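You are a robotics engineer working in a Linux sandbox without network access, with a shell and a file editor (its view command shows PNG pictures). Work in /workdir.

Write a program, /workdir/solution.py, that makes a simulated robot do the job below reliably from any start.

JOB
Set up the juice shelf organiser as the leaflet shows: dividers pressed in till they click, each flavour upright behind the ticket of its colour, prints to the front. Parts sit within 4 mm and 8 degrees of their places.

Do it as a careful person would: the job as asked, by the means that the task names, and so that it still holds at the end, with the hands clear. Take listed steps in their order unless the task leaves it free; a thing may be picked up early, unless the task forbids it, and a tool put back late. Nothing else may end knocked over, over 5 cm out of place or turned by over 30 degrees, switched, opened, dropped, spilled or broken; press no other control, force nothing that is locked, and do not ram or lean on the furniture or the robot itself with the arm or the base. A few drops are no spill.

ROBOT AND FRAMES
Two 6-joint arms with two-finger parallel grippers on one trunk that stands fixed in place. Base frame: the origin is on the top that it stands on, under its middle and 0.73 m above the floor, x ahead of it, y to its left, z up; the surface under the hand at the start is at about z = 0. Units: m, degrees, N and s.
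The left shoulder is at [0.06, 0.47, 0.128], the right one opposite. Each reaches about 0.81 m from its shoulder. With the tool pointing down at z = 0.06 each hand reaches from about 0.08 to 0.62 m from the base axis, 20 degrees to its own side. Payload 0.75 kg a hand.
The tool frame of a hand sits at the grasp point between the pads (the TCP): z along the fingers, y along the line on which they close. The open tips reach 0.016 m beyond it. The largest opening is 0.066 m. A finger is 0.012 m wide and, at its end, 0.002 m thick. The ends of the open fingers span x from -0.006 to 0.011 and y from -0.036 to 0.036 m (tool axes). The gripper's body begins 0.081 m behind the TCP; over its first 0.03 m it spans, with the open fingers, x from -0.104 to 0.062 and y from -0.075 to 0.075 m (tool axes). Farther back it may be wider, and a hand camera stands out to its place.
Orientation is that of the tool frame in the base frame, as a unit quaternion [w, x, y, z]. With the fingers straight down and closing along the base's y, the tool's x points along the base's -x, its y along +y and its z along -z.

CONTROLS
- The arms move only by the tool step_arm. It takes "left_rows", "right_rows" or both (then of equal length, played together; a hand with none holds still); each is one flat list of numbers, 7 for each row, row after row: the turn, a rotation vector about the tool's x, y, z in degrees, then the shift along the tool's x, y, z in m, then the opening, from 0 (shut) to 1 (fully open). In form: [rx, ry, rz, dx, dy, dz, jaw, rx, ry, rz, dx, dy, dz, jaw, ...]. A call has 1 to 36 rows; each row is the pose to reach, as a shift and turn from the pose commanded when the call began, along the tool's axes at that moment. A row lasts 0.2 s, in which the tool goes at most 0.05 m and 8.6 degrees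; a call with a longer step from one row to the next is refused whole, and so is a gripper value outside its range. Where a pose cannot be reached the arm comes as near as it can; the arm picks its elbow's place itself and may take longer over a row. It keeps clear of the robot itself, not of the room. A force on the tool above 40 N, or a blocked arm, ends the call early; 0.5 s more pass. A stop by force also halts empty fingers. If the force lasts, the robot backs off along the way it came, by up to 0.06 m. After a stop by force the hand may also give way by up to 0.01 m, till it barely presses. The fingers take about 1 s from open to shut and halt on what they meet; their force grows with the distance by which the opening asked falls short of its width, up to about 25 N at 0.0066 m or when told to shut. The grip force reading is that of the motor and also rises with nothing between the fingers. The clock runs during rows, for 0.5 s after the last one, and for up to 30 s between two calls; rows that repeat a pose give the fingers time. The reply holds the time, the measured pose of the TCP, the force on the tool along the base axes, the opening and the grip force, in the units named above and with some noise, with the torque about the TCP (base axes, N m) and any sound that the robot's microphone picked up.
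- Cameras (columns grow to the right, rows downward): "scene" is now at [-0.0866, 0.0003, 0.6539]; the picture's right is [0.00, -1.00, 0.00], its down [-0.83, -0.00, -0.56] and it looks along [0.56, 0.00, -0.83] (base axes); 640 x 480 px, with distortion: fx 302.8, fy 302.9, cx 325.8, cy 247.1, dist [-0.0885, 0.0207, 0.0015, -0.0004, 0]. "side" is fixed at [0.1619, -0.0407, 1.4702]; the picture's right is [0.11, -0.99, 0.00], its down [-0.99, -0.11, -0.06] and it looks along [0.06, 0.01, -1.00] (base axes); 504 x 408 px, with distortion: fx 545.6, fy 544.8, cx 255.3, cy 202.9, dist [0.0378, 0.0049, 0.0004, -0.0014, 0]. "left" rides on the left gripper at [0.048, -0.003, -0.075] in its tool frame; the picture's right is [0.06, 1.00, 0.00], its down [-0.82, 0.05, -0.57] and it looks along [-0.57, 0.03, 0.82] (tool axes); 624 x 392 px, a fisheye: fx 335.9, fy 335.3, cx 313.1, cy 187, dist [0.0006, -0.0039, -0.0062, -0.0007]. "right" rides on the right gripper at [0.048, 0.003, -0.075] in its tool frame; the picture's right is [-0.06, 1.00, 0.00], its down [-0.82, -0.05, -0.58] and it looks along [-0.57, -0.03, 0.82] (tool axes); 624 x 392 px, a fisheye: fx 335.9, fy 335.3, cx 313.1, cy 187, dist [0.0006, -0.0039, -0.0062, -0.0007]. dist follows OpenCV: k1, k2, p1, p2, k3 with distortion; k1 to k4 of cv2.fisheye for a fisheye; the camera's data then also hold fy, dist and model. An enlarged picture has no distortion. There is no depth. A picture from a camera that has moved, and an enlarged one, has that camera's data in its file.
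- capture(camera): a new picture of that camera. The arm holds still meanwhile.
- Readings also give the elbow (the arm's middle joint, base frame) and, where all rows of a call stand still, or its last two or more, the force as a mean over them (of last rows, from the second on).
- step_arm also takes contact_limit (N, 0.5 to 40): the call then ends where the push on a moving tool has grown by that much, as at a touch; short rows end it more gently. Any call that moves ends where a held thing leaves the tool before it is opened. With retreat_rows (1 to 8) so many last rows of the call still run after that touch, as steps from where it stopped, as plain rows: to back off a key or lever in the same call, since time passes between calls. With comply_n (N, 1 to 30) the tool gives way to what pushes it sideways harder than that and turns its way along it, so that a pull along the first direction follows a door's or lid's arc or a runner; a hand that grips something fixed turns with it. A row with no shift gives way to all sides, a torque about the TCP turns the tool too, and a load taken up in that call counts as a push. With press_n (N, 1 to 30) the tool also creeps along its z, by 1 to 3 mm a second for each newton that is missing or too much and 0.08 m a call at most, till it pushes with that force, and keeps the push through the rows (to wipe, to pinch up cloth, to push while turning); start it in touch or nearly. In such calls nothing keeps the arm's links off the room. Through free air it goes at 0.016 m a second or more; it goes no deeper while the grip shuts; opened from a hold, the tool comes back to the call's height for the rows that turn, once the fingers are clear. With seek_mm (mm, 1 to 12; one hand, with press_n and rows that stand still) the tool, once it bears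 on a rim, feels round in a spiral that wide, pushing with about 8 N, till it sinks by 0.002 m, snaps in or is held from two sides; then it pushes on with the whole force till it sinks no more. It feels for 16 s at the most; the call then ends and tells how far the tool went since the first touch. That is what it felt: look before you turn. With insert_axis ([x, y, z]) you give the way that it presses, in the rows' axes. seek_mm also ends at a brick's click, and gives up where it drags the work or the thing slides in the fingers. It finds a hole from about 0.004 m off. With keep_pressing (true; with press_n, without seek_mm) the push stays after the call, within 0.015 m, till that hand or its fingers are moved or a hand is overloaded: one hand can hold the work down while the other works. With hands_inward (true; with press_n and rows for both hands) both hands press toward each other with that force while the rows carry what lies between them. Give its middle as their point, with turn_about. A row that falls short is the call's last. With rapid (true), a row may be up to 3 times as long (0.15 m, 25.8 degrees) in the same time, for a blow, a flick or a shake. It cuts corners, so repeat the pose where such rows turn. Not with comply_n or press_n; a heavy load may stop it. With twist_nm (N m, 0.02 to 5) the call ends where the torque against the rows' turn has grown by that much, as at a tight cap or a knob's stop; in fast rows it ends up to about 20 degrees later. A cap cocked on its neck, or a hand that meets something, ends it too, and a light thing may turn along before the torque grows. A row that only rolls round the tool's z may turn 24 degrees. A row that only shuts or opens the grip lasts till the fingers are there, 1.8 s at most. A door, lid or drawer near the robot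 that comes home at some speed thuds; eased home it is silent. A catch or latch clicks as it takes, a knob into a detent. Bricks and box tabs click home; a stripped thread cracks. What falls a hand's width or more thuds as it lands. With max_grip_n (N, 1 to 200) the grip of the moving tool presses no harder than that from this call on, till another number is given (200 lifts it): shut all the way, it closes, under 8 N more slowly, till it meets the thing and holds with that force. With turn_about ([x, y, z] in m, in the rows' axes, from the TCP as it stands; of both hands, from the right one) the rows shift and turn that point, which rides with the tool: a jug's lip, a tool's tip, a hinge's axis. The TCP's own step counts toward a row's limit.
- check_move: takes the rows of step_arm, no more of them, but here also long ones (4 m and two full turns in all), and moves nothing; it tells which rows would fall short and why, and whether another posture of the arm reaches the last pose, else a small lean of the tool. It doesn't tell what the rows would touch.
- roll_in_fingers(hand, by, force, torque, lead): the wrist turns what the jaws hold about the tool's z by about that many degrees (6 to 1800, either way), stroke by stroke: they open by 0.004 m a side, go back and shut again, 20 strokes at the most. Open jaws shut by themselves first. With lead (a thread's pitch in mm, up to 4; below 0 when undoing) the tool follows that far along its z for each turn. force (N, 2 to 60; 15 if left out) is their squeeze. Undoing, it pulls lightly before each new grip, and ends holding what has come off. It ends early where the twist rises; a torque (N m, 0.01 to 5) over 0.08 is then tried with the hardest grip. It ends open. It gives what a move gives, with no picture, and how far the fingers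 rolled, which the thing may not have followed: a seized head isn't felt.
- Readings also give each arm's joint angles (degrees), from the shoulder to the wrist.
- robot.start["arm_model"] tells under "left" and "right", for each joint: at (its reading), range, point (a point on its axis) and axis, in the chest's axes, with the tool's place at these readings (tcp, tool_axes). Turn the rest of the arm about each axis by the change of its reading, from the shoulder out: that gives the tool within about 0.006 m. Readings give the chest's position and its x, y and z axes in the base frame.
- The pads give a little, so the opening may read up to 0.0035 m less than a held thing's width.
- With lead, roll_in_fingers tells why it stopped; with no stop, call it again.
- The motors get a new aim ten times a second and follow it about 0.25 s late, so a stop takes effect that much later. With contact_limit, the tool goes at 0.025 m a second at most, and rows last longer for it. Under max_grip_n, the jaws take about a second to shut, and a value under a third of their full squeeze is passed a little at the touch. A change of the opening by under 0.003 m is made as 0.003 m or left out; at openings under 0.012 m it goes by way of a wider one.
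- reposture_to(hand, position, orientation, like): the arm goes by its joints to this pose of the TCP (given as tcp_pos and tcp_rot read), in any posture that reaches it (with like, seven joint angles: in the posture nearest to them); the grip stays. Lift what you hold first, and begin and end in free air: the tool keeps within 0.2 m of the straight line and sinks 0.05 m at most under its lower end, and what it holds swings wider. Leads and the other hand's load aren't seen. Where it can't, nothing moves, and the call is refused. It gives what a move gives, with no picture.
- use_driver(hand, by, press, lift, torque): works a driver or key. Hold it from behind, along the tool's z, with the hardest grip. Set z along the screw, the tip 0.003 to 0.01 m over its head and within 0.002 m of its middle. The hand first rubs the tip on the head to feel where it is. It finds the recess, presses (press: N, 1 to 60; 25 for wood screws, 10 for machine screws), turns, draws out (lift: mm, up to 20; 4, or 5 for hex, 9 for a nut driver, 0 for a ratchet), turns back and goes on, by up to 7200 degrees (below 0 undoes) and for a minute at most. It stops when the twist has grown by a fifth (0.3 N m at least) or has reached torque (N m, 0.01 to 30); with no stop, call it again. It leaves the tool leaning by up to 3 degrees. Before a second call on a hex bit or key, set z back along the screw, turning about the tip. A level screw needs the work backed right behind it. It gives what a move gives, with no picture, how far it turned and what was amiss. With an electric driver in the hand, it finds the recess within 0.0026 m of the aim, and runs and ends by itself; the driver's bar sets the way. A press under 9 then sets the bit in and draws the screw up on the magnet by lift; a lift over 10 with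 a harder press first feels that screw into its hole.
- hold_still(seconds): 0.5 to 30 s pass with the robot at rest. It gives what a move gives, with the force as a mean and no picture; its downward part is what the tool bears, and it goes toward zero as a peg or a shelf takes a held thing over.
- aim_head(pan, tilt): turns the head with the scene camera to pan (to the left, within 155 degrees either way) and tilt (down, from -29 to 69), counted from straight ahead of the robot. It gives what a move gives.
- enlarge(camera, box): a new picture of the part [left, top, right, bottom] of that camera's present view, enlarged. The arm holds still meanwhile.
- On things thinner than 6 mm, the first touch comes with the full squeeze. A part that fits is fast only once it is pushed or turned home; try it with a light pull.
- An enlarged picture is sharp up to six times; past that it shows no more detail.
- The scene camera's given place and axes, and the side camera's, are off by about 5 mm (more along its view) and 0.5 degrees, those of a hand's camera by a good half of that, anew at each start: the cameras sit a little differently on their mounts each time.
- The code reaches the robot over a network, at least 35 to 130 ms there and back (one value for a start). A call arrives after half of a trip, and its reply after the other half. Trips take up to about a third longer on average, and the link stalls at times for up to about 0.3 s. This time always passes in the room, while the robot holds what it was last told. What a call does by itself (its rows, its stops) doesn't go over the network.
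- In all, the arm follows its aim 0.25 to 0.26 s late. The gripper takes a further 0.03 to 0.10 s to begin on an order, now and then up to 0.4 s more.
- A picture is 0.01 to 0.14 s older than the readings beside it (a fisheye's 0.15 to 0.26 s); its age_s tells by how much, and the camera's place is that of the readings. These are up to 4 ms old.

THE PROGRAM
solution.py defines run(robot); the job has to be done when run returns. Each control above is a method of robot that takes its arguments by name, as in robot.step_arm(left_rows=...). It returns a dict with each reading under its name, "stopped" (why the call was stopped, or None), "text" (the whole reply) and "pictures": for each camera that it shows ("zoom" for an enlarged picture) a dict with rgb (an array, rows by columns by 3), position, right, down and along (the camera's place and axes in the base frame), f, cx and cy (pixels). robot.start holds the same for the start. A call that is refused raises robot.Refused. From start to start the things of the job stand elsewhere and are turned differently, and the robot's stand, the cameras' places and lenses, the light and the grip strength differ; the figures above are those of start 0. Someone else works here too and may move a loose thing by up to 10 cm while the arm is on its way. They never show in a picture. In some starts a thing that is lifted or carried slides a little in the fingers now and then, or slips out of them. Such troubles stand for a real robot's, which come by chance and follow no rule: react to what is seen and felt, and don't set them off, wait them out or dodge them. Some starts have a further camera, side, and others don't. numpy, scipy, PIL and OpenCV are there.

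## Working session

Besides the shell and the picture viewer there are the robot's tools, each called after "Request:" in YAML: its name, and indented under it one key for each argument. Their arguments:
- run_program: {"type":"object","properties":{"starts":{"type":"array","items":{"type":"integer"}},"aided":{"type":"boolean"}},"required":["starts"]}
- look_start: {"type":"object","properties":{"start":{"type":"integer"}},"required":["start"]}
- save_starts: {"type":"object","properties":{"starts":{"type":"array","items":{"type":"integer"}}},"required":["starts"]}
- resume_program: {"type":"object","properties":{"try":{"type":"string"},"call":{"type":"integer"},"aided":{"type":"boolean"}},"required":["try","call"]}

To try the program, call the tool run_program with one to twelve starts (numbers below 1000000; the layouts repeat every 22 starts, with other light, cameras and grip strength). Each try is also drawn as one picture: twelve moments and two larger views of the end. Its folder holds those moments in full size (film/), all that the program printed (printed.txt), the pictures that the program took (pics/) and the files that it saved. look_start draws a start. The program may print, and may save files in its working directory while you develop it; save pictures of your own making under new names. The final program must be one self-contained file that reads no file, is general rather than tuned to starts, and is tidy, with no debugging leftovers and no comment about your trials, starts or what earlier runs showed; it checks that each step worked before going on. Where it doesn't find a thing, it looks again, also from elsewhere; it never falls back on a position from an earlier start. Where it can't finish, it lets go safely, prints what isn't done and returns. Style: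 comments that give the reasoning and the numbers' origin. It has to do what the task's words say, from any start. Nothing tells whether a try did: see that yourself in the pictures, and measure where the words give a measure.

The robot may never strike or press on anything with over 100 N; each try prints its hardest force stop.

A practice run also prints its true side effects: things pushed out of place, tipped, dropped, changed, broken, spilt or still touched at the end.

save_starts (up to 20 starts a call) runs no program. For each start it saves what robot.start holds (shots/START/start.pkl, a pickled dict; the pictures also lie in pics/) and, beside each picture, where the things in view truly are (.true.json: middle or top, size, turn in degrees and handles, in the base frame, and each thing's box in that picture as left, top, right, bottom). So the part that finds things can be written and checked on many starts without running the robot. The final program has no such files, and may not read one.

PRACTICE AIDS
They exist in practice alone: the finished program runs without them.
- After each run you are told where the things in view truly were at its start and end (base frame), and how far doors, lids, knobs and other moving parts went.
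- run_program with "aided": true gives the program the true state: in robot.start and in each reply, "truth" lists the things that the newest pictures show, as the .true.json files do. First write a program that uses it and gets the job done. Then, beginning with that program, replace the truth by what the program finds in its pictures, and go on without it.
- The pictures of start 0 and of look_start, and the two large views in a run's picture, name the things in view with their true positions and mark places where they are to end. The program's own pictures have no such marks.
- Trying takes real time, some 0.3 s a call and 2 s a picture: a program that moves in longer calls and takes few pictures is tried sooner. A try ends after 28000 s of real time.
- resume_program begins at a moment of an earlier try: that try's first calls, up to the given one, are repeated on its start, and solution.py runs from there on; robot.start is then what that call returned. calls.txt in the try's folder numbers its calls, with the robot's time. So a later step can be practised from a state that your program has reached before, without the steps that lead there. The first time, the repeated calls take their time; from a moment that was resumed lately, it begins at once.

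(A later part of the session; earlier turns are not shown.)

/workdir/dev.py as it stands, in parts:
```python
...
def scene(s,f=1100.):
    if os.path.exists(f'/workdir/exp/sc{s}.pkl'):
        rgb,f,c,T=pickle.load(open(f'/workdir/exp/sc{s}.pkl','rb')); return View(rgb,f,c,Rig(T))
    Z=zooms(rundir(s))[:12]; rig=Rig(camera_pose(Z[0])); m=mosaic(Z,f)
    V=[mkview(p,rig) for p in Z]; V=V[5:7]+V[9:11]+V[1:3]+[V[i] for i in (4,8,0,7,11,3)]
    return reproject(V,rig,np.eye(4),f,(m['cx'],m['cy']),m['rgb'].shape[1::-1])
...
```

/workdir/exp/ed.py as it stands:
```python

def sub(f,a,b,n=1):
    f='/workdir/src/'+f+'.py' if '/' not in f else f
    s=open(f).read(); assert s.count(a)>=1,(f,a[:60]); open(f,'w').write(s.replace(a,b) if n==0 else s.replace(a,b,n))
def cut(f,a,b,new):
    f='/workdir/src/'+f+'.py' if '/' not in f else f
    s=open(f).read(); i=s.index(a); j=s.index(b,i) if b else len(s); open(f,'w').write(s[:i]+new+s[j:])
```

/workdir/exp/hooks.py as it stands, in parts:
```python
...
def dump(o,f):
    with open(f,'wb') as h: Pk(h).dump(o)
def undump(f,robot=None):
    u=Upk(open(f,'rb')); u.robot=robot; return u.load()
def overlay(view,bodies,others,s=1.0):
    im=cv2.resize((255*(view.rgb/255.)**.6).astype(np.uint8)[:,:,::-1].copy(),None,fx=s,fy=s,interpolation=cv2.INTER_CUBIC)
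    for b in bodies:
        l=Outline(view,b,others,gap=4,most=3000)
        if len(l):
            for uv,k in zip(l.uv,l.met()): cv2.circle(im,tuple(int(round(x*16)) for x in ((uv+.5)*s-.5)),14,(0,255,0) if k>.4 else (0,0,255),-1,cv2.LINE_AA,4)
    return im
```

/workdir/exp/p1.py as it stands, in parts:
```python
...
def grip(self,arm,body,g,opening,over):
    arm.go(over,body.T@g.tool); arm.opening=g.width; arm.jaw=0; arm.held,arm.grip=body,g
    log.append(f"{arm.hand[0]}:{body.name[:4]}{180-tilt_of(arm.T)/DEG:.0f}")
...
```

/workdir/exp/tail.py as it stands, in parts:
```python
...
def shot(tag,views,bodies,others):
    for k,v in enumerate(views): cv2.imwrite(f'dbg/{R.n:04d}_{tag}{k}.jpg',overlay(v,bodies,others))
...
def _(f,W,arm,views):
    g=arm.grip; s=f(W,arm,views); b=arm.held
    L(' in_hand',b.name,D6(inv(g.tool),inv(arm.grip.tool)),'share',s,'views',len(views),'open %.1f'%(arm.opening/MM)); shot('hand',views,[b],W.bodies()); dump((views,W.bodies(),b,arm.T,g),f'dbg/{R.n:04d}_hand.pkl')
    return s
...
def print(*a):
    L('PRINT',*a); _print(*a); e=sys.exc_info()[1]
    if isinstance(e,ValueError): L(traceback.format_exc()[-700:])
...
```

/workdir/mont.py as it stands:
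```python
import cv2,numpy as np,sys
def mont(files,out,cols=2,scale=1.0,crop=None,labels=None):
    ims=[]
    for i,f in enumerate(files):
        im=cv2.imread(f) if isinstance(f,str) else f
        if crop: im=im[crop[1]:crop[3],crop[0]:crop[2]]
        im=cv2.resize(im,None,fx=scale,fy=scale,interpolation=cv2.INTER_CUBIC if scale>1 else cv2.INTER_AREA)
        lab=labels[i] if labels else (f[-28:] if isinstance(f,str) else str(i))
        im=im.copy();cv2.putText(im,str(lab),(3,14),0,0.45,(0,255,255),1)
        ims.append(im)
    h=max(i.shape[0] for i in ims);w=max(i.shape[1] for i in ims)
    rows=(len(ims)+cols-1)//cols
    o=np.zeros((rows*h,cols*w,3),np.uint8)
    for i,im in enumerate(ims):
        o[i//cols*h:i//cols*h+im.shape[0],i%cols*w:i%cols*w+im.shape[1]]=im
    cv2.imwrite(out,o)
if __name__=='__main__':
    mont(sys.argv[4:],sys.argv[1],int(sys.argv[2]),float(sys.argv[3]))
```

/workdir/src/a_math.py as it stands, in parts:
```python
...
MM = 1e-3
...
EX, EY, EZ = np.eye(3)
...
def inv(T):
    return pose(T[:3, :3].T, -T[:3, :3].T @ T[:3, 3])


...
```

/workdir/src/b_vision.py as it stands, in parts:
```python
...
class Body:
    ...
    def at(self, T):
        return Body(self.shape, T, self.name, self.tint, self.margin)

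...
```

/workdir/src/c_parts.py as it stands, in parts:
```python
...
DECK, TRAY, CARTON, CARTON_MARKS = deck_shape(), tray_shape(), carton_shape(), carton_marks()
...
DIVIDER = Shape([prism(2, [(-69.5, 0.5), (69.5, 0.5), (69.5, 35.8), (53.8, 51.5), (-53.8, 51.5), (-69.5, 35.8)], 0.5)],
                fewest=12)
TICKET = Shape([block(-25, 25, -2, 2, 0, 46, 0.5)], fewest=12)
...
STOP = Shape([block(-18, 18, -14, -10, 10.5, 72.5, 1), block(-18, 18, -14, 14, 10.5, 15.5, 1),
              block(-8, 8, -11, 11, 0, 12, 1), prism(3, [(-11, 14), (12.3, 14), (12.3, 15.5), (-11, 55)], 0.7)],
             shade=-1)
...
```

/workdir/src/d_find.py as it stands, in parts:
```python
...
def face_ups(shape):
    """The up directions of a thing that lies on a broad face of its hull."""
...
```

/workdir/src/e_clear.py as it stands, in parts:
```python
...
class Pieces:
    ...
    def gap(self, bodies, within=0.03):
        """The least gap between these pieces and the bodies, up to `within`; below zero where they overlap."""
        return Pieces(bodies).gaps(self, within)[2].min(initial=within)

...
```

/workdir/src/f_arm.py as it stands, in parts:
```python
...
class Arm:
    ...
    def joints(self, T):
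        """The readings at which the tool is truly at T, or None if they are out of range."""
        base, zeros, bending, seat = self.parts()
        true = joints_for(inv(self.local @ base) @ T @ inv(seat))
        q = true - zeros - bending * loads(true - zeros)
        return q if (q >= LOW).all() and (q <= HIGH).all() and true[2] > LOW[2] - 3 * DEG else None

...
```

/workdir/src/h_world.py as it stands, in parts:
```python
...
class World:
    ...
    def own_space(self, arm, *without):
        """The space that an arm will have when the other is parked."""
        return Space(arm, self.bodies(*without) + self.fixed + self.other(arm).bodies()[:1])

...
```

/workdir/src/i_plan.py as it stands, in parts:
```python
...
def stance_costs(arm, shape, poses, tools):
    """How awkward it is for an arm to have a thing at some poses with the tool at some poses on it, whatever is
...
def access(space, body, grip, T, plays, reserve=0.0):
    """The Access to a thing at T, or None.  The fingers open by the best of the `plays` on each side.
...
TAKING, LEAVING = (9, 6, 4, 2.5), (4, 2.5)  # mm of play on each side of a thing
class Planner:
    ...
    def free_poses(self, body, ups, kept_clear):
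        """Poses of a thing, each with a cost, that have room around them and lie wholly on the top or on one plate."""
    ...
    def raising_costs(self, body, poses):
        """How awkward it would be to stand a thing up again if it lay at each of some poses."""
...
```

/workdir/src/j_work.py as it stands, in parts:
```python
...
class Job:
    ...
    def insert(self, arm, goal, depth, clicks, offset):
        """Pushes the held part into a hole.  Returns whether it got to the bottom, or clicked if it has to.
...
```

Request:
run_program:
  starts: [22,23,24,25]
  aided: true

```text
start 22: the program ran to its end; ended at 625 s after 349 calls; force stops 0; side effects: lane stop is still touched; picture: runs/024_start22/film.png
truly, at the start (base frame, m): lane deck middle [0.378, 0.014, 0.008], turned 37.0 degrees; back stop middle [0.321, 0.454, 0.044], turned 106.0 degrees; back stop middle [0.451, 0.158, 0.014], turned 35.0 degrees; back stop middle [0.32, 0.297, 0.045], turned 70.0 degrees; guava shelf ticket middle [0.266, 0.273, 0.031], turned -90.0 degrees; litchi shelf ticket middle [0.265, 0.423, 0.031], turned -90.0 degrees; orange shelf ticket middle [0.265, 0.348, 0.031], turned -90.0 degrees; guava drink carton middle [0.114, -0.2, 0.06], turned -117.0 degrees; litchi drink carton middle [0.279, -0.282, 0.068], turned -147.0 degrees; orange drink carton middle [0.262, -0.361, 0.068], turned 76.0 degrees; guava drink carton middle [0.374, -0.386, 0.068], turned 38.0 degrees; litchi drink carton middle [0.493, -0.357, 0.068], turned 26.0 degrees; orange drink carton middle [0.444, -0.262, 0.068], turned -56.0 degrees; lane divider middle [0.435, 0.453, 0.034], turned -90.0 degrees; lane divider middle [0.435, 0.417, 0.034], turned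 -90.0 degrees; lane divider middle [0.435, 0.381, 0.034], turned -90.0 degrees
truly, at the end (base frame, m): lane deck middle [0.232, 0.008, 0.008], turned 168.0 degrees; back stop middle [0.225, -0.027, 0.042], turned 168.0 degrees; back stop middle [0.251, 0.483, 0.276], turned -89.0 degrees; back stop middle [0.29, -0.04, 0.042], turned 169.0 degrees; guava shelf ticket middle [0.266, 0.273, 0.031], turned -90.0 degrees; litchi shelf ticket middle [0.265, 0.423, 0.031], turned -90.0 degrees; orange shelf ticket middle [0.265, 0.348, 0.031], turned -90.0 degrees; guava drink carton middle [0.114, -0.2, 0.06], turned -117.0 degrees; litchi drink carton middle [0.279, -0.282, 0.068], turned -147.0 degrees; orange drink carton middle [0.262, -0.361, 0.068], turned 76.0 degrees; guava drink carton middle [0.374, -0.386, 0.068], turned 38.0 degrees; litchi drink carton middle [0.493, -0.357, 0.068], turned 26.0 degrees; orange drink carton middle [0.444, -0.262, 0.068], turned -56.0 degrees; lane divider middle [0.135, 0.028, 0.03], turned 168.0 degrees; lane divider middle [0.2, 0.014, 0.03], turned 168.0 degrees; lane divider middle [0.265, 0.001, 0.03], turned 168.0 degrees
Looking again: the deck isn't where it was
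Looking again: no way to take the back stop
Looking again: no way to take the back stop
Looking again: no way to take the back stop
Looking again: no way to take the back stop
Looking again: no way to take the back stop
Looking again: no way to take the back stop
Looking again: no way to take the back stop
Looking again: no way to take the back stop
Looking again: no way to take the back stop
Not done: back stop, guava ticket, litchi ticket, orange ticket, back guava carton, back litchi carton, back orange carton, front guava carton, front litchi carton, front orange carton
calls 349 robot 577 s wall 897 s mem 612 MB

start 23: the program ran to its end; ended at 1313 s after 659 calls; force stops 0; side effects: none; picture: runs/024_start23/film.png
truly, at the start (base frame, m): lane deck middle [0.32, 0.041, 0.008], turned -61.0 degrees; back stop middle [0.471, 0.161, 0.014], turned 8.0 degrees; back stop middle [0.344, 0.497, 0.036], turned 119.0 degrees; back stop middle [0.327, 0.419, 0.044], turned 66.0 degrees; guava shelf ticket middle [0.266, 0.272, 0.031], turned -88.0 degrees; litchi shelf ticket middle [0.261, 0.422, 0.031], turned -88.0 degrees; orange shelf ticket middle [0.264, 0.347, 0.031], turned -88.0 degrees; guava drink carton middle [0.14, -0.096, 0.024], turned -26.0 degrees; litchi drink carton middle [0.31, -0.376, 0.068], turned -68.0 degrees; orange drink carton middle [0.135, -0.342, 0.024], turned -16.0 degrees; guava drink carton middle [0.42, -0.4, 0.068], turned 52.0 degrees; litchi drink carton middle [0.501, -0.381, 0.068], turned -36.0 degrees; orange drink carton middle [0.361, -0.221, 0.068], turned -91.0 degrees; lane divider middle [0.43, 0.457, 0.034], turned -88.0 degrees; lane divider middle [0.431, 0.421, 0.034], turned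 -88.0 degrees; lane divider middle [0.433, 0.385, 0.034], turned -88.0 degrees
truly, at the end (base frame, m): lane deck middle [0.238, 0.033, 0.008], turned -11.0 degrees; back stop middle [0.31, 0.054, 0.042], turned -12.0 degrees; back stop middle [0.244, 0.068, 0.042], turned -12.0 degrees; back stop middle [0.18, 0.081, 0.042], turned -12.0 degrees; guava shelf ticket middle [0.16, -0.02, 0.027], turned -11.0 degrees; litchi shelf ticket middle [0.261, 0.422, 0.031], turned -88.0 degrees; orange shelf ticket middle [0.264, 0.347, 0.031], turned -88.0 degrees; guava drink carton middle [0.14, -0.096, 0.024], turned -26.0 degrees; litchi drink carton middle [0.31, -0.376, 0.068], turned -68.0 degrees; orange drink carton middle [0.135, -0.342, 0.024], turned -16.0 degrees; guava drink carton middle [0.42, -0.4, 0.068], turned 52.0 degrees; litchi drink carton middle [0.501, -0.381, 0.068], turned -36.0 degrees; orange drink carton middle [0.361, -0.221, 0.068], turned -91.0 degrees; lane divider middle [0.335, 0.014, 0.03], turned -11.0 degrees; lane divider middle [0.27, 0.027, 0.03], turned -11.0 degrees; lane divider middle [0.205, 0.04, 0.03], turned -11.0 degrees
Looking again: the deck isn't where it was
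Looking again: the guava ticket didn't stay
Looking again: can't find the guava ticket
Looking again: can't find the guava ticket
Looking again: can't find the guava ticket
Looking again: can't find the guava ticket
Looking again: can't find the guava ticket
Looking again: can't find the guava ticket
Looking again: can't find the guava ticket
Looking again: can't find the guava ticket
Not done: guava ticket, litchi ticket, orange ticket, back guava carton, back litchi carton, back orange carton, front guava carton, front litchi carton, front orange carton
calls 659 robot 1312 s wall 1598 s mem 691 MB

start 24: the program ran to its end; ended at 1989 s after 990 calls; force stops 0; side effects: none; picture: runs/024_start24/film.png
truly, at the start (base frame, m): lane deck middle [0.335, 0.042, 0.008], turned 19.0 degrees; back stop middle [0.488, 0.285, 0.044], turned 135.0 degrees; back stop middle [0.399, 0.307, 0.044], turned 125.0 degrees; back stop middle [0.319, 0.422, 0.044], turned 91.0 degrees; guava shelf ticket middle [0.244, 0.3, 0.031], turned -99.0 degrees; litchi shelf ticket middle [0.268, 0.448, 0.031], turned -99.0 degrees; orange shelf ticket middle [0.256, 0.374, 0.031], turned -99.0 degrees; guava drink carton middle [0.158, -0.165, 0.06], turned -119.0 degrees; litchi drink carton middle [0.231, -0.343, 0.068], turned -162.0 degrees; orange drink carton middle [0.311, -0.214, 0.068], turned -91.0 degrees; guava drink carton middle [0.391, -0.156, 0.068], turned -59.0 degrees; litchi drink carton middle [0.496, -0.381, 0.068], turned -20.0 degrees; orange drink carton middle [0.477, -0.254, 0.068], turned -66.0 degrees; lane divider middle [0.44, 0.451, 0.034], turned -99.0 degrees; lane divider middle [0.435, 0.416, 0.034], turned -99.0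 degrees; lane divider middle [0.429, 0.38, 0.034], turned -99.0 degrees
truly, at the end (base frame, m): lane deck middle [0.238, 0.043, 0.008], turned 6.0 degrees; back stop middle [0.299, 0.085, 0.042], turned 7.0 degrees; back stop middle [0.234, 0.078, 0.042], turned 6.0 degrees; back stop middle [0.169, 0.07, 0.042], turned 7.0 degrees; guava shelf ticket middle [0.179, -0.032, 0.027], turned 6.0 degrees; litchi shelf ticket middle [0.245, -0.023, 0.027], turned 7.0 degrees; orange shelf ticket middle [0.31, -0.015, 0.027], turned 6.0 degrees; guava drink carton middle [0.172, 0.036, 0.076], turned 7.0 degrees; litchi drink carton middle [0.239, 0.041, 0.076], turned 6.0 degrees; orange drink carton middle [0.304, 0.047, 0.076], turned 6.0 degrees; guava drink carton middle [0.178, -0.008, 0.076], turned 6.0 degrees; litchi drink carton middle [0.243, 0.0, 0.076], turned 6.0 degrees; orange drink carton middle [0.308, 0.007, 0.076], turned 6.0 degrees; lane divider middle [0.271, 0.046, 0.03], turned -174.0 degrees; lane divider middle [0.205, 0.039, 0.03], turned -174.0 degrees; lane divider middle [0.139, 0.031, 0.03], turned -174.0 degrees
Looking again: the deck isn't where it was
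Looking again: can't find the guava ticket
Looking again: can't find the guava ticket
Looking again: can't find the guava ticket
Looking again: can't find the guava ticket
Looking again: can't find the guava ticket
Looking again: can't find the guava ticket
Looking again: can't find the guava ticket
Looking again: can't find the guava ticket
Looking again: can't find the guava ticket
Not done: guava ticket
calls 990 robot 1989 s wall 2409 s mem 703 MB

start 25: the program ran to its end; ended at 749 s after 419 calls; force stops 0; side effects: lane stop is still touched; picture: runs/024_start25/film.png
truly, at the start (base frame, m): lane deck middle [0.308, -0.088, 0.008], turned 3.0 degrees; back stop middle [0.544, 0.274, 0.018], turned -144.0 degrees; back stop middle [0.408, 0.136, 0.044], turned 179.0 degrees; back stop middle [0.335, 0.207, 0.044], turned -139.0 degrees; guava shelf ticket middle [0.247, 0.155, 0.031], turned -76.0 degrees; litchi shelf ticket middle [0.211, 0.3, 0.031], turned -76.0 degrees; orange shelf ticket middle [0.229, 0.227, 0.031], turned -76.0 degrees; guava drink carton middle [0.278, -0.353, 0.068], turned -28.0 degrees; litchi drink carton middle [0.121, -0.281, 0.06], turned -34.0 degrees; orange drink carton middle [0.321, -0.411, 0.027], turned 168.0 degrees; guava drink carton middle [0.37, -0.305, 0.068], turned 20.0 degrees; litchi drink carton middle [0.449, -0.411, 0.068], turned 151.0 degrees; orange drink carton middle [0.495, -0.278, 0.068], turned -81.0 degrees; lane divider middle [0.369, 0.37, 0.034], turned -76.0 degrees; lane divider middle [0.378, 0.335, 0.034], turned -76.0 degrees; lane divider middle [0.386, 0.3, 0.034], turned -76.0 degrees
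truly, at the end (base frame, m): lane deck middle [0.223, -0.015, 0.008], turned 175.0 degrees; back stop middle [0.284, 0.458, 0.281], turned -6.0 degrees; back stop middle [0.286, -0.056, 0.042], turned 175.0 degrees; back stop middle [0.22, -0.05, 0.042], turned 175.0 degrees; guava shelf ticket middle [0.247, 0.156, 0.031], turned -76.0 degrees; litchi shelf ticket middle [0.21, 0.301, 0.031], turned -76.0 degrees; orange shelf ticket middle [0.228, 0.229, 0.031], turned -76.0 degrees; guava drink carton middle [0.278, -0.353, 0.068], turned -28.0 degrees; litchi drink carton middle [0.121, -0.281, 0.06], turned -34.0 degrees; orange drink carton middle [0.321, -0.411, 0.027], turned 168.0 degrees; guava drink carton middle [0.37, -0.305, 0.068], turned 20.0 degrees; litchi drink carton middle [0.449, -0.411, 0.068], turned 151.0 degrees; orange drink carton middle [0.495, -0.278, 0.068], turned -81.0 degrees; lane divider middle [0.124, -0.006, 0.03], turned -5.0 degrees; lane divider middle [0.19, -0.012, 0.03], turned -5.0 degrees; lane divider middle [0.256, -0.018, 0.03], turned 175.0 degrees
Looking again: can't see how the back stop sits in the fingers
Looking again: can't see how the back stop sits in the fingers
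Looking again: can't see how the back stop sits in the fingers
Looking again: can't see how the back stop sits in the fingers
Looking again: can't see how the back stop sits in the fingers
Looking again: can't see how the back stop sits in the fingers
Looking again: can't see how the back stop sits in the fingers
Looking again: can't see how the back stop sits in the fingers
Looking again: can't see how the back stop sits in the fingers
Not done: back stop, guava ticket, litchi ticket, orange ticket, back guava carton, back litchi carton, back orange carton, front guava carton, front litchi carton, front orange carton
calls 419 robot 750 s wall 1143 s mem 659 MB
```

```bash
cd /workdir; cat > lg <<'E'
#!/bin/sh
# ./lg RUN FROM TO [grep -v pattern]
awk -v a=$2 -v b=$3 '$1>=a && $1<=b' /workdir/runs/$1/log.txt | grep -v -e '-- snap' -e "${4:-zzzz}" | sed 's/ 0\.0/ 0/g; s/ -0\.0/ 0/g; s/\[-0\.0/[0/g' | cut -c1-${W:-140}
E
chmod +x lg; for s in 22 23 24 25; do echo == $s; grep -e PRINT -e 'survey' -e ' check' -e 'lower.*False' -e STOPPED -e REFUSED runs/024_start$s/log.txt | sed 's/Looking again//; s/yaw.*//' | awk '{k=$3$4$5$6$7; c[k]++; if(c[k]<=2 || $3=="check") print}' | grep -v 'check.*True 0.0' | cut -c1-120; done
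```

```text
== 22
57 138 PRINT : the deck isn't where it was
70 144 survey missing []
251 564 PRINT : no way to take the back stop
265 577 survey missing []
265 577 PRINT : no way to take the back stop
349 577 PRINT Not done: back stop, guava ticket, litchi ticket, orange ticket, back guava carton, back litchi carton, ba
== 23
56 136 PRINT : the deck isn't where it was
69 142 survey missing []
253 568  lower back stop False [312.3 55.3 5.5] lean 50 [0.5 -1.2 6.8 -0.9 -0.1 0.3]
290 646  check guava ticket False 0.3 mm 0.1 deg TRUE [-66.5 -66.9 27.0] 
290 646 PRINT : the guava ticket didn't stay
335 730 survey missing ['guava ticket']
335 730 PRINT : can't find the guava ticket
382 817 survey missing ['guava ticket']
382 817 PRINT : can't find the guava ticket
659 1312 PRINT Not done: guava ticket, litchi ticket, orange ticket, back guava carton, back litchi carton, back orange 
== 24
56 130 PRINT : the deck isn't where it was
69 137 survey missing []
362 800  check back guava carton True 1.8 mm 0.3 deg TRUE [-66.4 -0.1 76.0] 
392 866  check back litchi carton True 1.8 mm 1.1 deg TRUE [0.8 -2.1 76.0] 
427 948  check back orange carton True 2.4 mm 0.6 deg TRUE [66.1 -2.9 76.0] 
455 1008  check front guava carton False 3.1 mm 0.5 deg TRUE [-67.0 -44.2 76.0] 
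483 1063  check front guava carton False 4.2 mm 0.8 deg TRUE [-66.1 -45.3 76.0] 
506 1108  check front guava carton True 1.5 mm 0.9 deg TRUE [-65.0 -44.4 76.0] 
530 1161  check front litchi carton False 3.0 mm 0.5 deg TRUE [1.5 -43.4 76.0] 
555 1209  check front litchi carton True 0.9 mm 0.4 deg TRUE [0.5 -43.3 76.0] 
581 1265  check front orange carton True 1.8 mm 0.9 deg TRUE [65.9 -43.1 76.0] 
627 1349 survey missing ['guava ticket']
627 1349 PRINT : can't find the guava ticket
673 1430 survey missing ['guava ticket']
673 1430 PRINT : can't find the guava ticket
990 1989 PRINT Not done: guava ticket
== 25
224 520 PRINT : can't see how the back stop sits in the fingers
237 526 survey missing []
247 546 PRINT : can't see how the back stop sits in the fingers
260 552 survey missing []
419 750 PRINT Not done: back stop, guava ticket, litchi ticket, orange ticket, back guava carton, back litchi carton, ba
```

```bash
cd /workdir; ./lg 024_start22 45 82; ./lg 024_start23 50 57;  ./lg 024_start24 50 57; echo; ./lg 024_start22 222 251;  echo; ./lg 024_start24 428 506 | grep -v 'look_at\|grip'
```

```text
47 113  look deck [0.7 -0.5 0 0 0 0] local [0.1 0.2 0.5 0.2 -0.1 0] sup 0.99 500
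47 113 grip right deck [379.7 9.9 8.0] at [-33.0 36.0 10.0] w 49 lean 0 open 56
51 121  gripped 48.8 [-0.7 0.1 0.6 -0.1 0.1 -0.1]
57 138 PRINT Looking again: the deck isn't where it was
70 144 survey missing []
72 153  look tray [-1.0 0.8 0 0 0 0.1] local [0.2 0.4 0.9 0.2 -0.1 0] sup 0.76 426
72 153  look_at divider [-1.1 0.7 0 -0.1 0 0.1] share 0.74
72 153 grip left divider [438.9 341.7 34.0] at [0.0 0 35.0] w 4 lean 0 open 22
80 170  gripped 2.8 [0.3 -0.4 0.6 0 0.3 0]
51 125  gripped 49.0 [-0.1 0 0.3 0 0.1 -0.1]
56 136 PRINT Looking again: the deck isn't where it was
51 121  gripped 49.0 [0.1 -0.1 0.1 -0.1 0 -0.2]
56 130 PRINT Looking again: the deck isn't where it was

226 505  gripped 4.8 [0 -0.3 0.5 -0.1 -0.1 0]
229 514  in_hand back stop [0 0.5 -0.6 0.6 -0.1 -0.1] share 0.65 views 1 open 4.8
235 527    f 2 [1.1 0.2 -0.2 0.3 -0.1 0] [0.2 0.8 8.6]
236 529  lower back stop True [389.8 112.6 10.3] lean 4 [1.1 0.2 -0.1 0.3 -0.1 -0.1]
240 540  look_at back stop [1.3 2.7 0.6 16.6 -0.1 -0.4] share 0.72
242 544  look_at back stop [0.4 0.6 -0.2 -0.8 -0.1 0.4] share 0.66
242 544 grip left back stop [420.1 131.9 13.6] at [0.0 -3.0 25.0] w 6 lean 40 open 24
248 557  gripped 4.8 [0 0 0.1 0 0 0.2]
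251 564  in_hand back stop [-0.2 6.5 7.8 21.1 0.2 0.1] share 0.56 views 1 open 4.8
251 564 PRINT Looking again: no way to take the back stop

438 976  look deck [0.1 -2.5 0 0 0 0.1] local [0.8 0.3 0.8 0.1 -0.2 0] sup 0.49 430
439 976  in_hand guava carton [0.2 -0.6 1.4 -0.2 -0.3 0.4] share 0.53 views 2 open 43.8
450 1003    f 2 [-1.1 0.2 -0.7 0.1 0.1 0.4] [3.0 13.6 5.6]
451 1005  lower guava carton True [171.7 -6.4 16.0] lean 1 [-1.3 0.2 -0.6 0.2 0.2 0.4]
454 1008  look deck [0.3 0.8 0 0 0 -0.1] local [-0.6 0.1 0.3 0 0.2 0] sup 0.86 338
455 1008  check front guava carton False 3.1 mm 0.5 deg TRUE [-67.0 -44.2 76.0] yaw 0 tilt 0
457 1012  look deck [-0.1 0.2 0 0 0 0] local [-0.8 0.2 0.6 0.1 0.3 0] sup 0.81 316
467 1032  look deck [0.0 -1.3 0 0 0 0.1] local [0 0.2 0.5 0.1 0 0] sup 0.45 430
468 1032  in_hand guava carton [-1.1 -2.0 -1.4 -1.2 0.4 0.4] share 0.42 views 2 open 43.8
478 1057    f 2 [-0.7 0.7 -0.1 0.2 0 0] [0.8 2.2 -1.0]
479 1059  lower guava carton True [172.0 -6.6 16.0] lean 1 [-0.3 -0.1 -0.1 0.1 -0.1 0]
482 1063  look deck [-0.2 2.5 0 0 0 0] local [-0.5 0.5 0.6 0.1 0.2 0] sup 0.80 341
483 1063  check front guava carton False 4.2 mm 0.8 deg TRUE [-66.1 -45.3 76.0] yaw 0 tilt 0
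485 1066  look deck [-0.1 -0.1 0 0 0 0] local [-0.3 0.4 0.8 0.1 0.1 0] sup 0.82 340
494 1086  look deck [-0.1 -2.3 0 0 0 0] local [0.6 0.2 1.0 0.1 -0.2 0] sup 0.48 431
495 1086  in_hand guava carton [-1.0 -0.4 -0.7 -0.6 0.4 0.5] share 0.54 views 2 open 43.8
501 1102    f 2 [0.1 0.6 -0.1 0.2 0 0.3] [3.7 12.8 2.2]
502 1104  lower guava carton True [171.7 -6.5 16.0] lean 1 [0 0.6 0 0.4 -0.1 0.7]
505 1108  look deck [0.2 0.7 0 0 0 -0.1] local [-1.2 0.1 0.4 0 0.4 0] sup 0.84 332
506 1108  check front guava carton True 1.5 mm 0.9 deg TRUE [-65.0 -44.4 76.0] yaw 0 tilt 0
```

```bash
cd /workdir; ls runs/024_start22/dbg/*lookfail*jpg runs/024_start23/dbg/*lookfail*jpg runs/024_start23/dbg/0290* runs/024_start24/dbg/0468* runs/024_start25/dbg/022*jpg; ./lg 024_start25 196 224; python3 mont.py v/a.png 3 0.55 runs/024_start22/dbg/*lookfail*jpg runs/024_start23/dbg/0290_check0.jpg runs/024_start24/dbg/0468_hand?.jpg runs/024_start25/dbg/0224_hand0.jpg runs/024_start22/dbg/0251_hand0.jpg
```

```text
runs/024_start22/dbg/0057_lookfail0.jpg
runs/024_start23/dbg/0056_lookfail0.jpg
runs/024_start23/dbg/0290_check0.jpg
runs/024_start24/dbg/0468_hand.pkl
runs/024_start24/dbg/0468_hand0.jpg
runs/024_start24/dbg/0468_hand1.jpg
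runs/024_start25/dbg/0220_hand0.jpg
runs/024_start25/dbg/0222_hand0.jpg
runs/024_start25/dbg/0224_hand0.jpg
199 466    f 0 [-0.6 0.2 6.0 0.2 0 0] [0.9 -1.2 3.3]
200 468    f 5 [-0.9 0.1 -0.1 -0.1 0.3 -0.1] [-2.1 8.3 4.3]
201 471  lower back stop True [226.1 -39.4 5.5] lean 0 [-0.6 -0.4 0 -0.3 0.5 0]
204 474  look deck [0.0 -0.5 0 0 0 -0.1] local [0 0.1 -0.6 0.1 0 0] sup 0.82 397
205 474  check back stop True 0 mm 0 deg TRUE [-0.1 35.1 42.0] yaw 0 tilt 0
207 484  look_at back stop [-0.8 -1.4 1.1 -0.5 1.5 1.0] share 0.65
207 484 grip left back stop [552.5 283.8 18.1] at [0.0 -12.0 62.0] w 4 lean 20 open 22
212 497  gripped 4.3 [0.1 -0.9 1.1 0.3 0.2 -0.2]
216 510  in_hand back stop [0.0 0 0 0 0 0] share 07 views 1 open 4.3
218 513  in_hand back stop [0.0 0 0 0 0 0] share 0.10 views 1 open 4.3
220 515  in_hand back stop [0.0 0 0 0 0 0] share 07 views 1 open 4.3
222 518  in_hand back stop [0.0 0 0 0 0 0] share 09 views 1 open 4.3
224 520  in_hand back stop [0.0 0 0 0 0 0] share 0.11 views 1 open 4.3
224 520 PRINT Looking again: can't see how the back stop sits in the fingers
```

View /workdir/v/a.png

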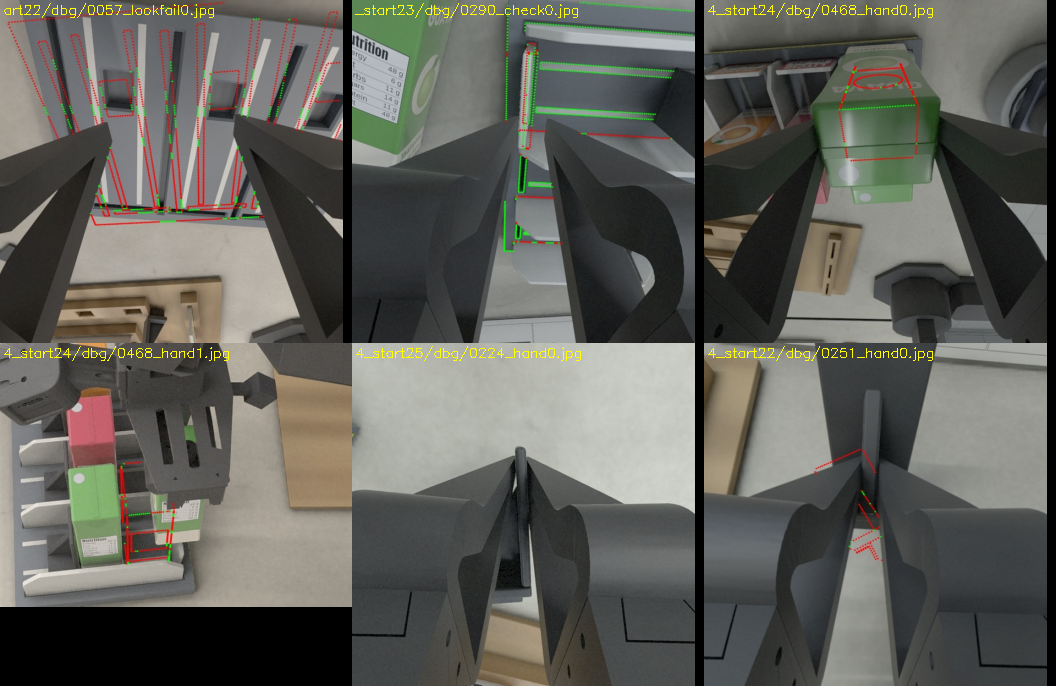

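```bash
cd /workdir; python3 - <<'E'
import sys; sys.path.insert(0,'/workdir/exp')
from ed import *
sub('/workdir/exp/tail.py',"shot('hand',views,[b],W.bodies())","shot('hand',views,[b.at(arm.T@inv(arm.grip.tool))],W.bodies())")
sub('/workdir/exp/tail.py',"dump((views,W.bodies(),b,arm.T,g),","dump((views,W.bodies(),b,arm.T,g,arm.grip,W.deck,arm.opening),")
E
cat > exp/m15.py <<'E'
from dev import *
ims=[]
for f in ('024_start25/dbg/0216','024_start22/dbg/0251','024_start24/dbg/0468'):
    views,bodies,b,T,g=undump(f'runs/{f}_hand.pkl')[:5]
    B=b.at(T@inv(g.tool)); print(f,np.round(inv(g.tool)[:3,:3],2).tolist())
    ims.append(overlay(views[0],[B]+([x for x in bodies if x.shape in(DECK,DIVIDER,TICKET)] if b.shape is CARTON else []),bodies+[B]))
mont(ims,'v/a.png',3,.8)
E
./py exp/m15.py
```

```text
024_start25/dbg/0216 [[-0.34, 0.0, 0.94], [0.0, -1.0, 0.0], [0.94, 0.0, 0.34]]
024_start22/dbg/0251 [[0.0, -0.64, 0.77], [-1.0, 0.0, 0.0], [0.0, -0.77, -0.64]]
024_start24/dbg/0468 [[0.0, -1.0, 0.0], [-1.0, 0.0, 0.0], [0.0, 0.0, -1.0]]
```

View /workdir/v/a.png

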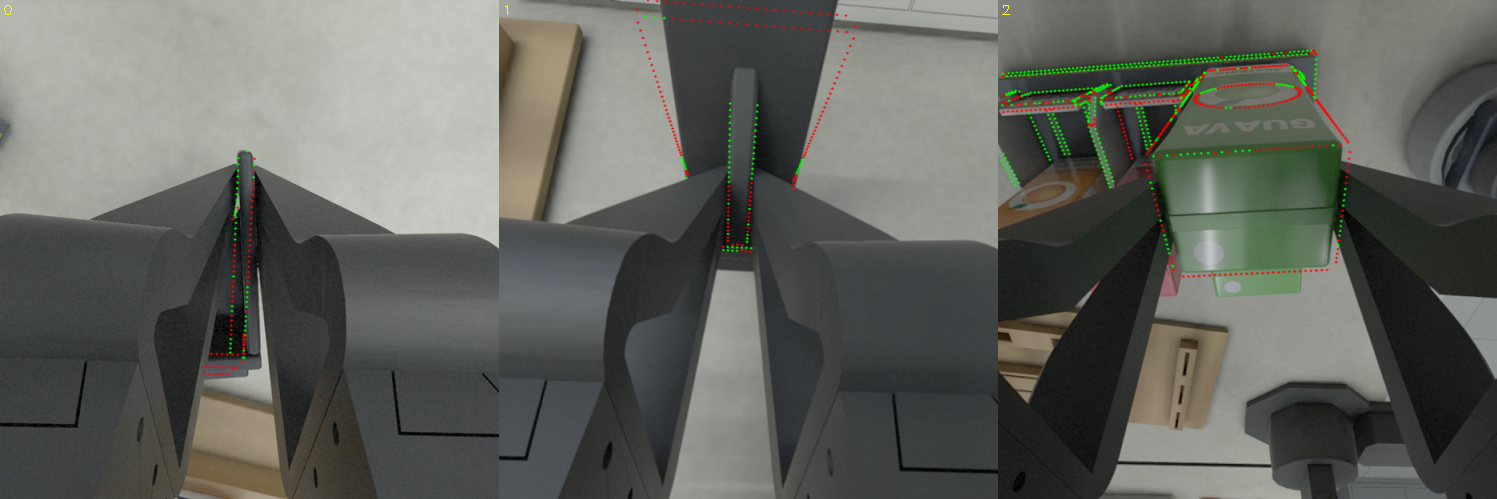

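```bash
cd /workdir; cat > exp/m16.py <<'E'
from dev import *
J=undump('runs/024_start22/snap/265.pkl'); W=J.world; P=J.planner; arm=W.arms[0]; b=arm.held
print(np.round(face_ups(STOP),2).tolist()); print(np.round(arm.grip.tool,3)[:3].tolist())
for ups in ([EZ],face_ups(STOP)):
    g=P.free_poses(b,ups,[W.deck]); T=np.array([t for _,t in g]); c=stance_costs(arm,STOP,T,arm.grip.tool)
    print(len(g),(c<9).sum())
    sp=W.own_space(arm,b)
    for k in np.argsort(c)[:14:3]:
        q=arm.joints(T[k]@arm.grip.tool)
        print(np.round(T[k][2,:3],2),'%.2f'%c[k],access(sp,b,arm.grip,T[k],LEAVING) is not None,q is not None and '%.1f'%(sp.gap(q,arm.grip.width)/MM),list(P.raising_costs(b,[T[k]])))
E
./py exp/m16.py
```

```text
[[0.0, 1.0, 0.0], [0.0, 0.96, 0.27], [-1.0, 0.0, 0.0], [0.72, 0.0, 0.69], [1.0, 0.0, 0.0], [0.0, -0.92, -0.39], [-0.72, 0.0, 0.69], [0.0, -0.96, 0.27], [0.0, 0.0, 1.0]]
[[-0.004, -1.0, -0.0, 0.0], [-0.325, 0.001, -0.946, 0.011], [0.946, -0.003, -0.325, 0.02]]
120 65
[0. 0. 1.] 1.50 False -54.7 [np.float64(0.0)]
[0. 0. 1.] 1.50 False -54.7 [np.float64(0.0)]
[0. 0. 1.] 1.50 False -54.7 [np.float64(0.0)]
[0. 0. 1.] 1.50 False -54.7 [np.float64(0.0)]
[0. 0. 1.] 1.50 False -54.7 [np.float64(0.0)]
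1004 209
[0.   0.96 0.27] 0.00 False 9.6 [np.float64(1.3665362285243232)]
[0.   0.96 0.27] 0.00 False 9.6 [inf]
[0.   0.96 0.27] 0.00 False 9.6 [np.float64(1.2224881539382548)]
[0.   0.96 0.27] 0.00 False 9.6 [np.float64(1.6012230896138926)]
[0.   0.96 0.27] 0.00 False 9.6 [np.float64(1.2224881539382548)]
```

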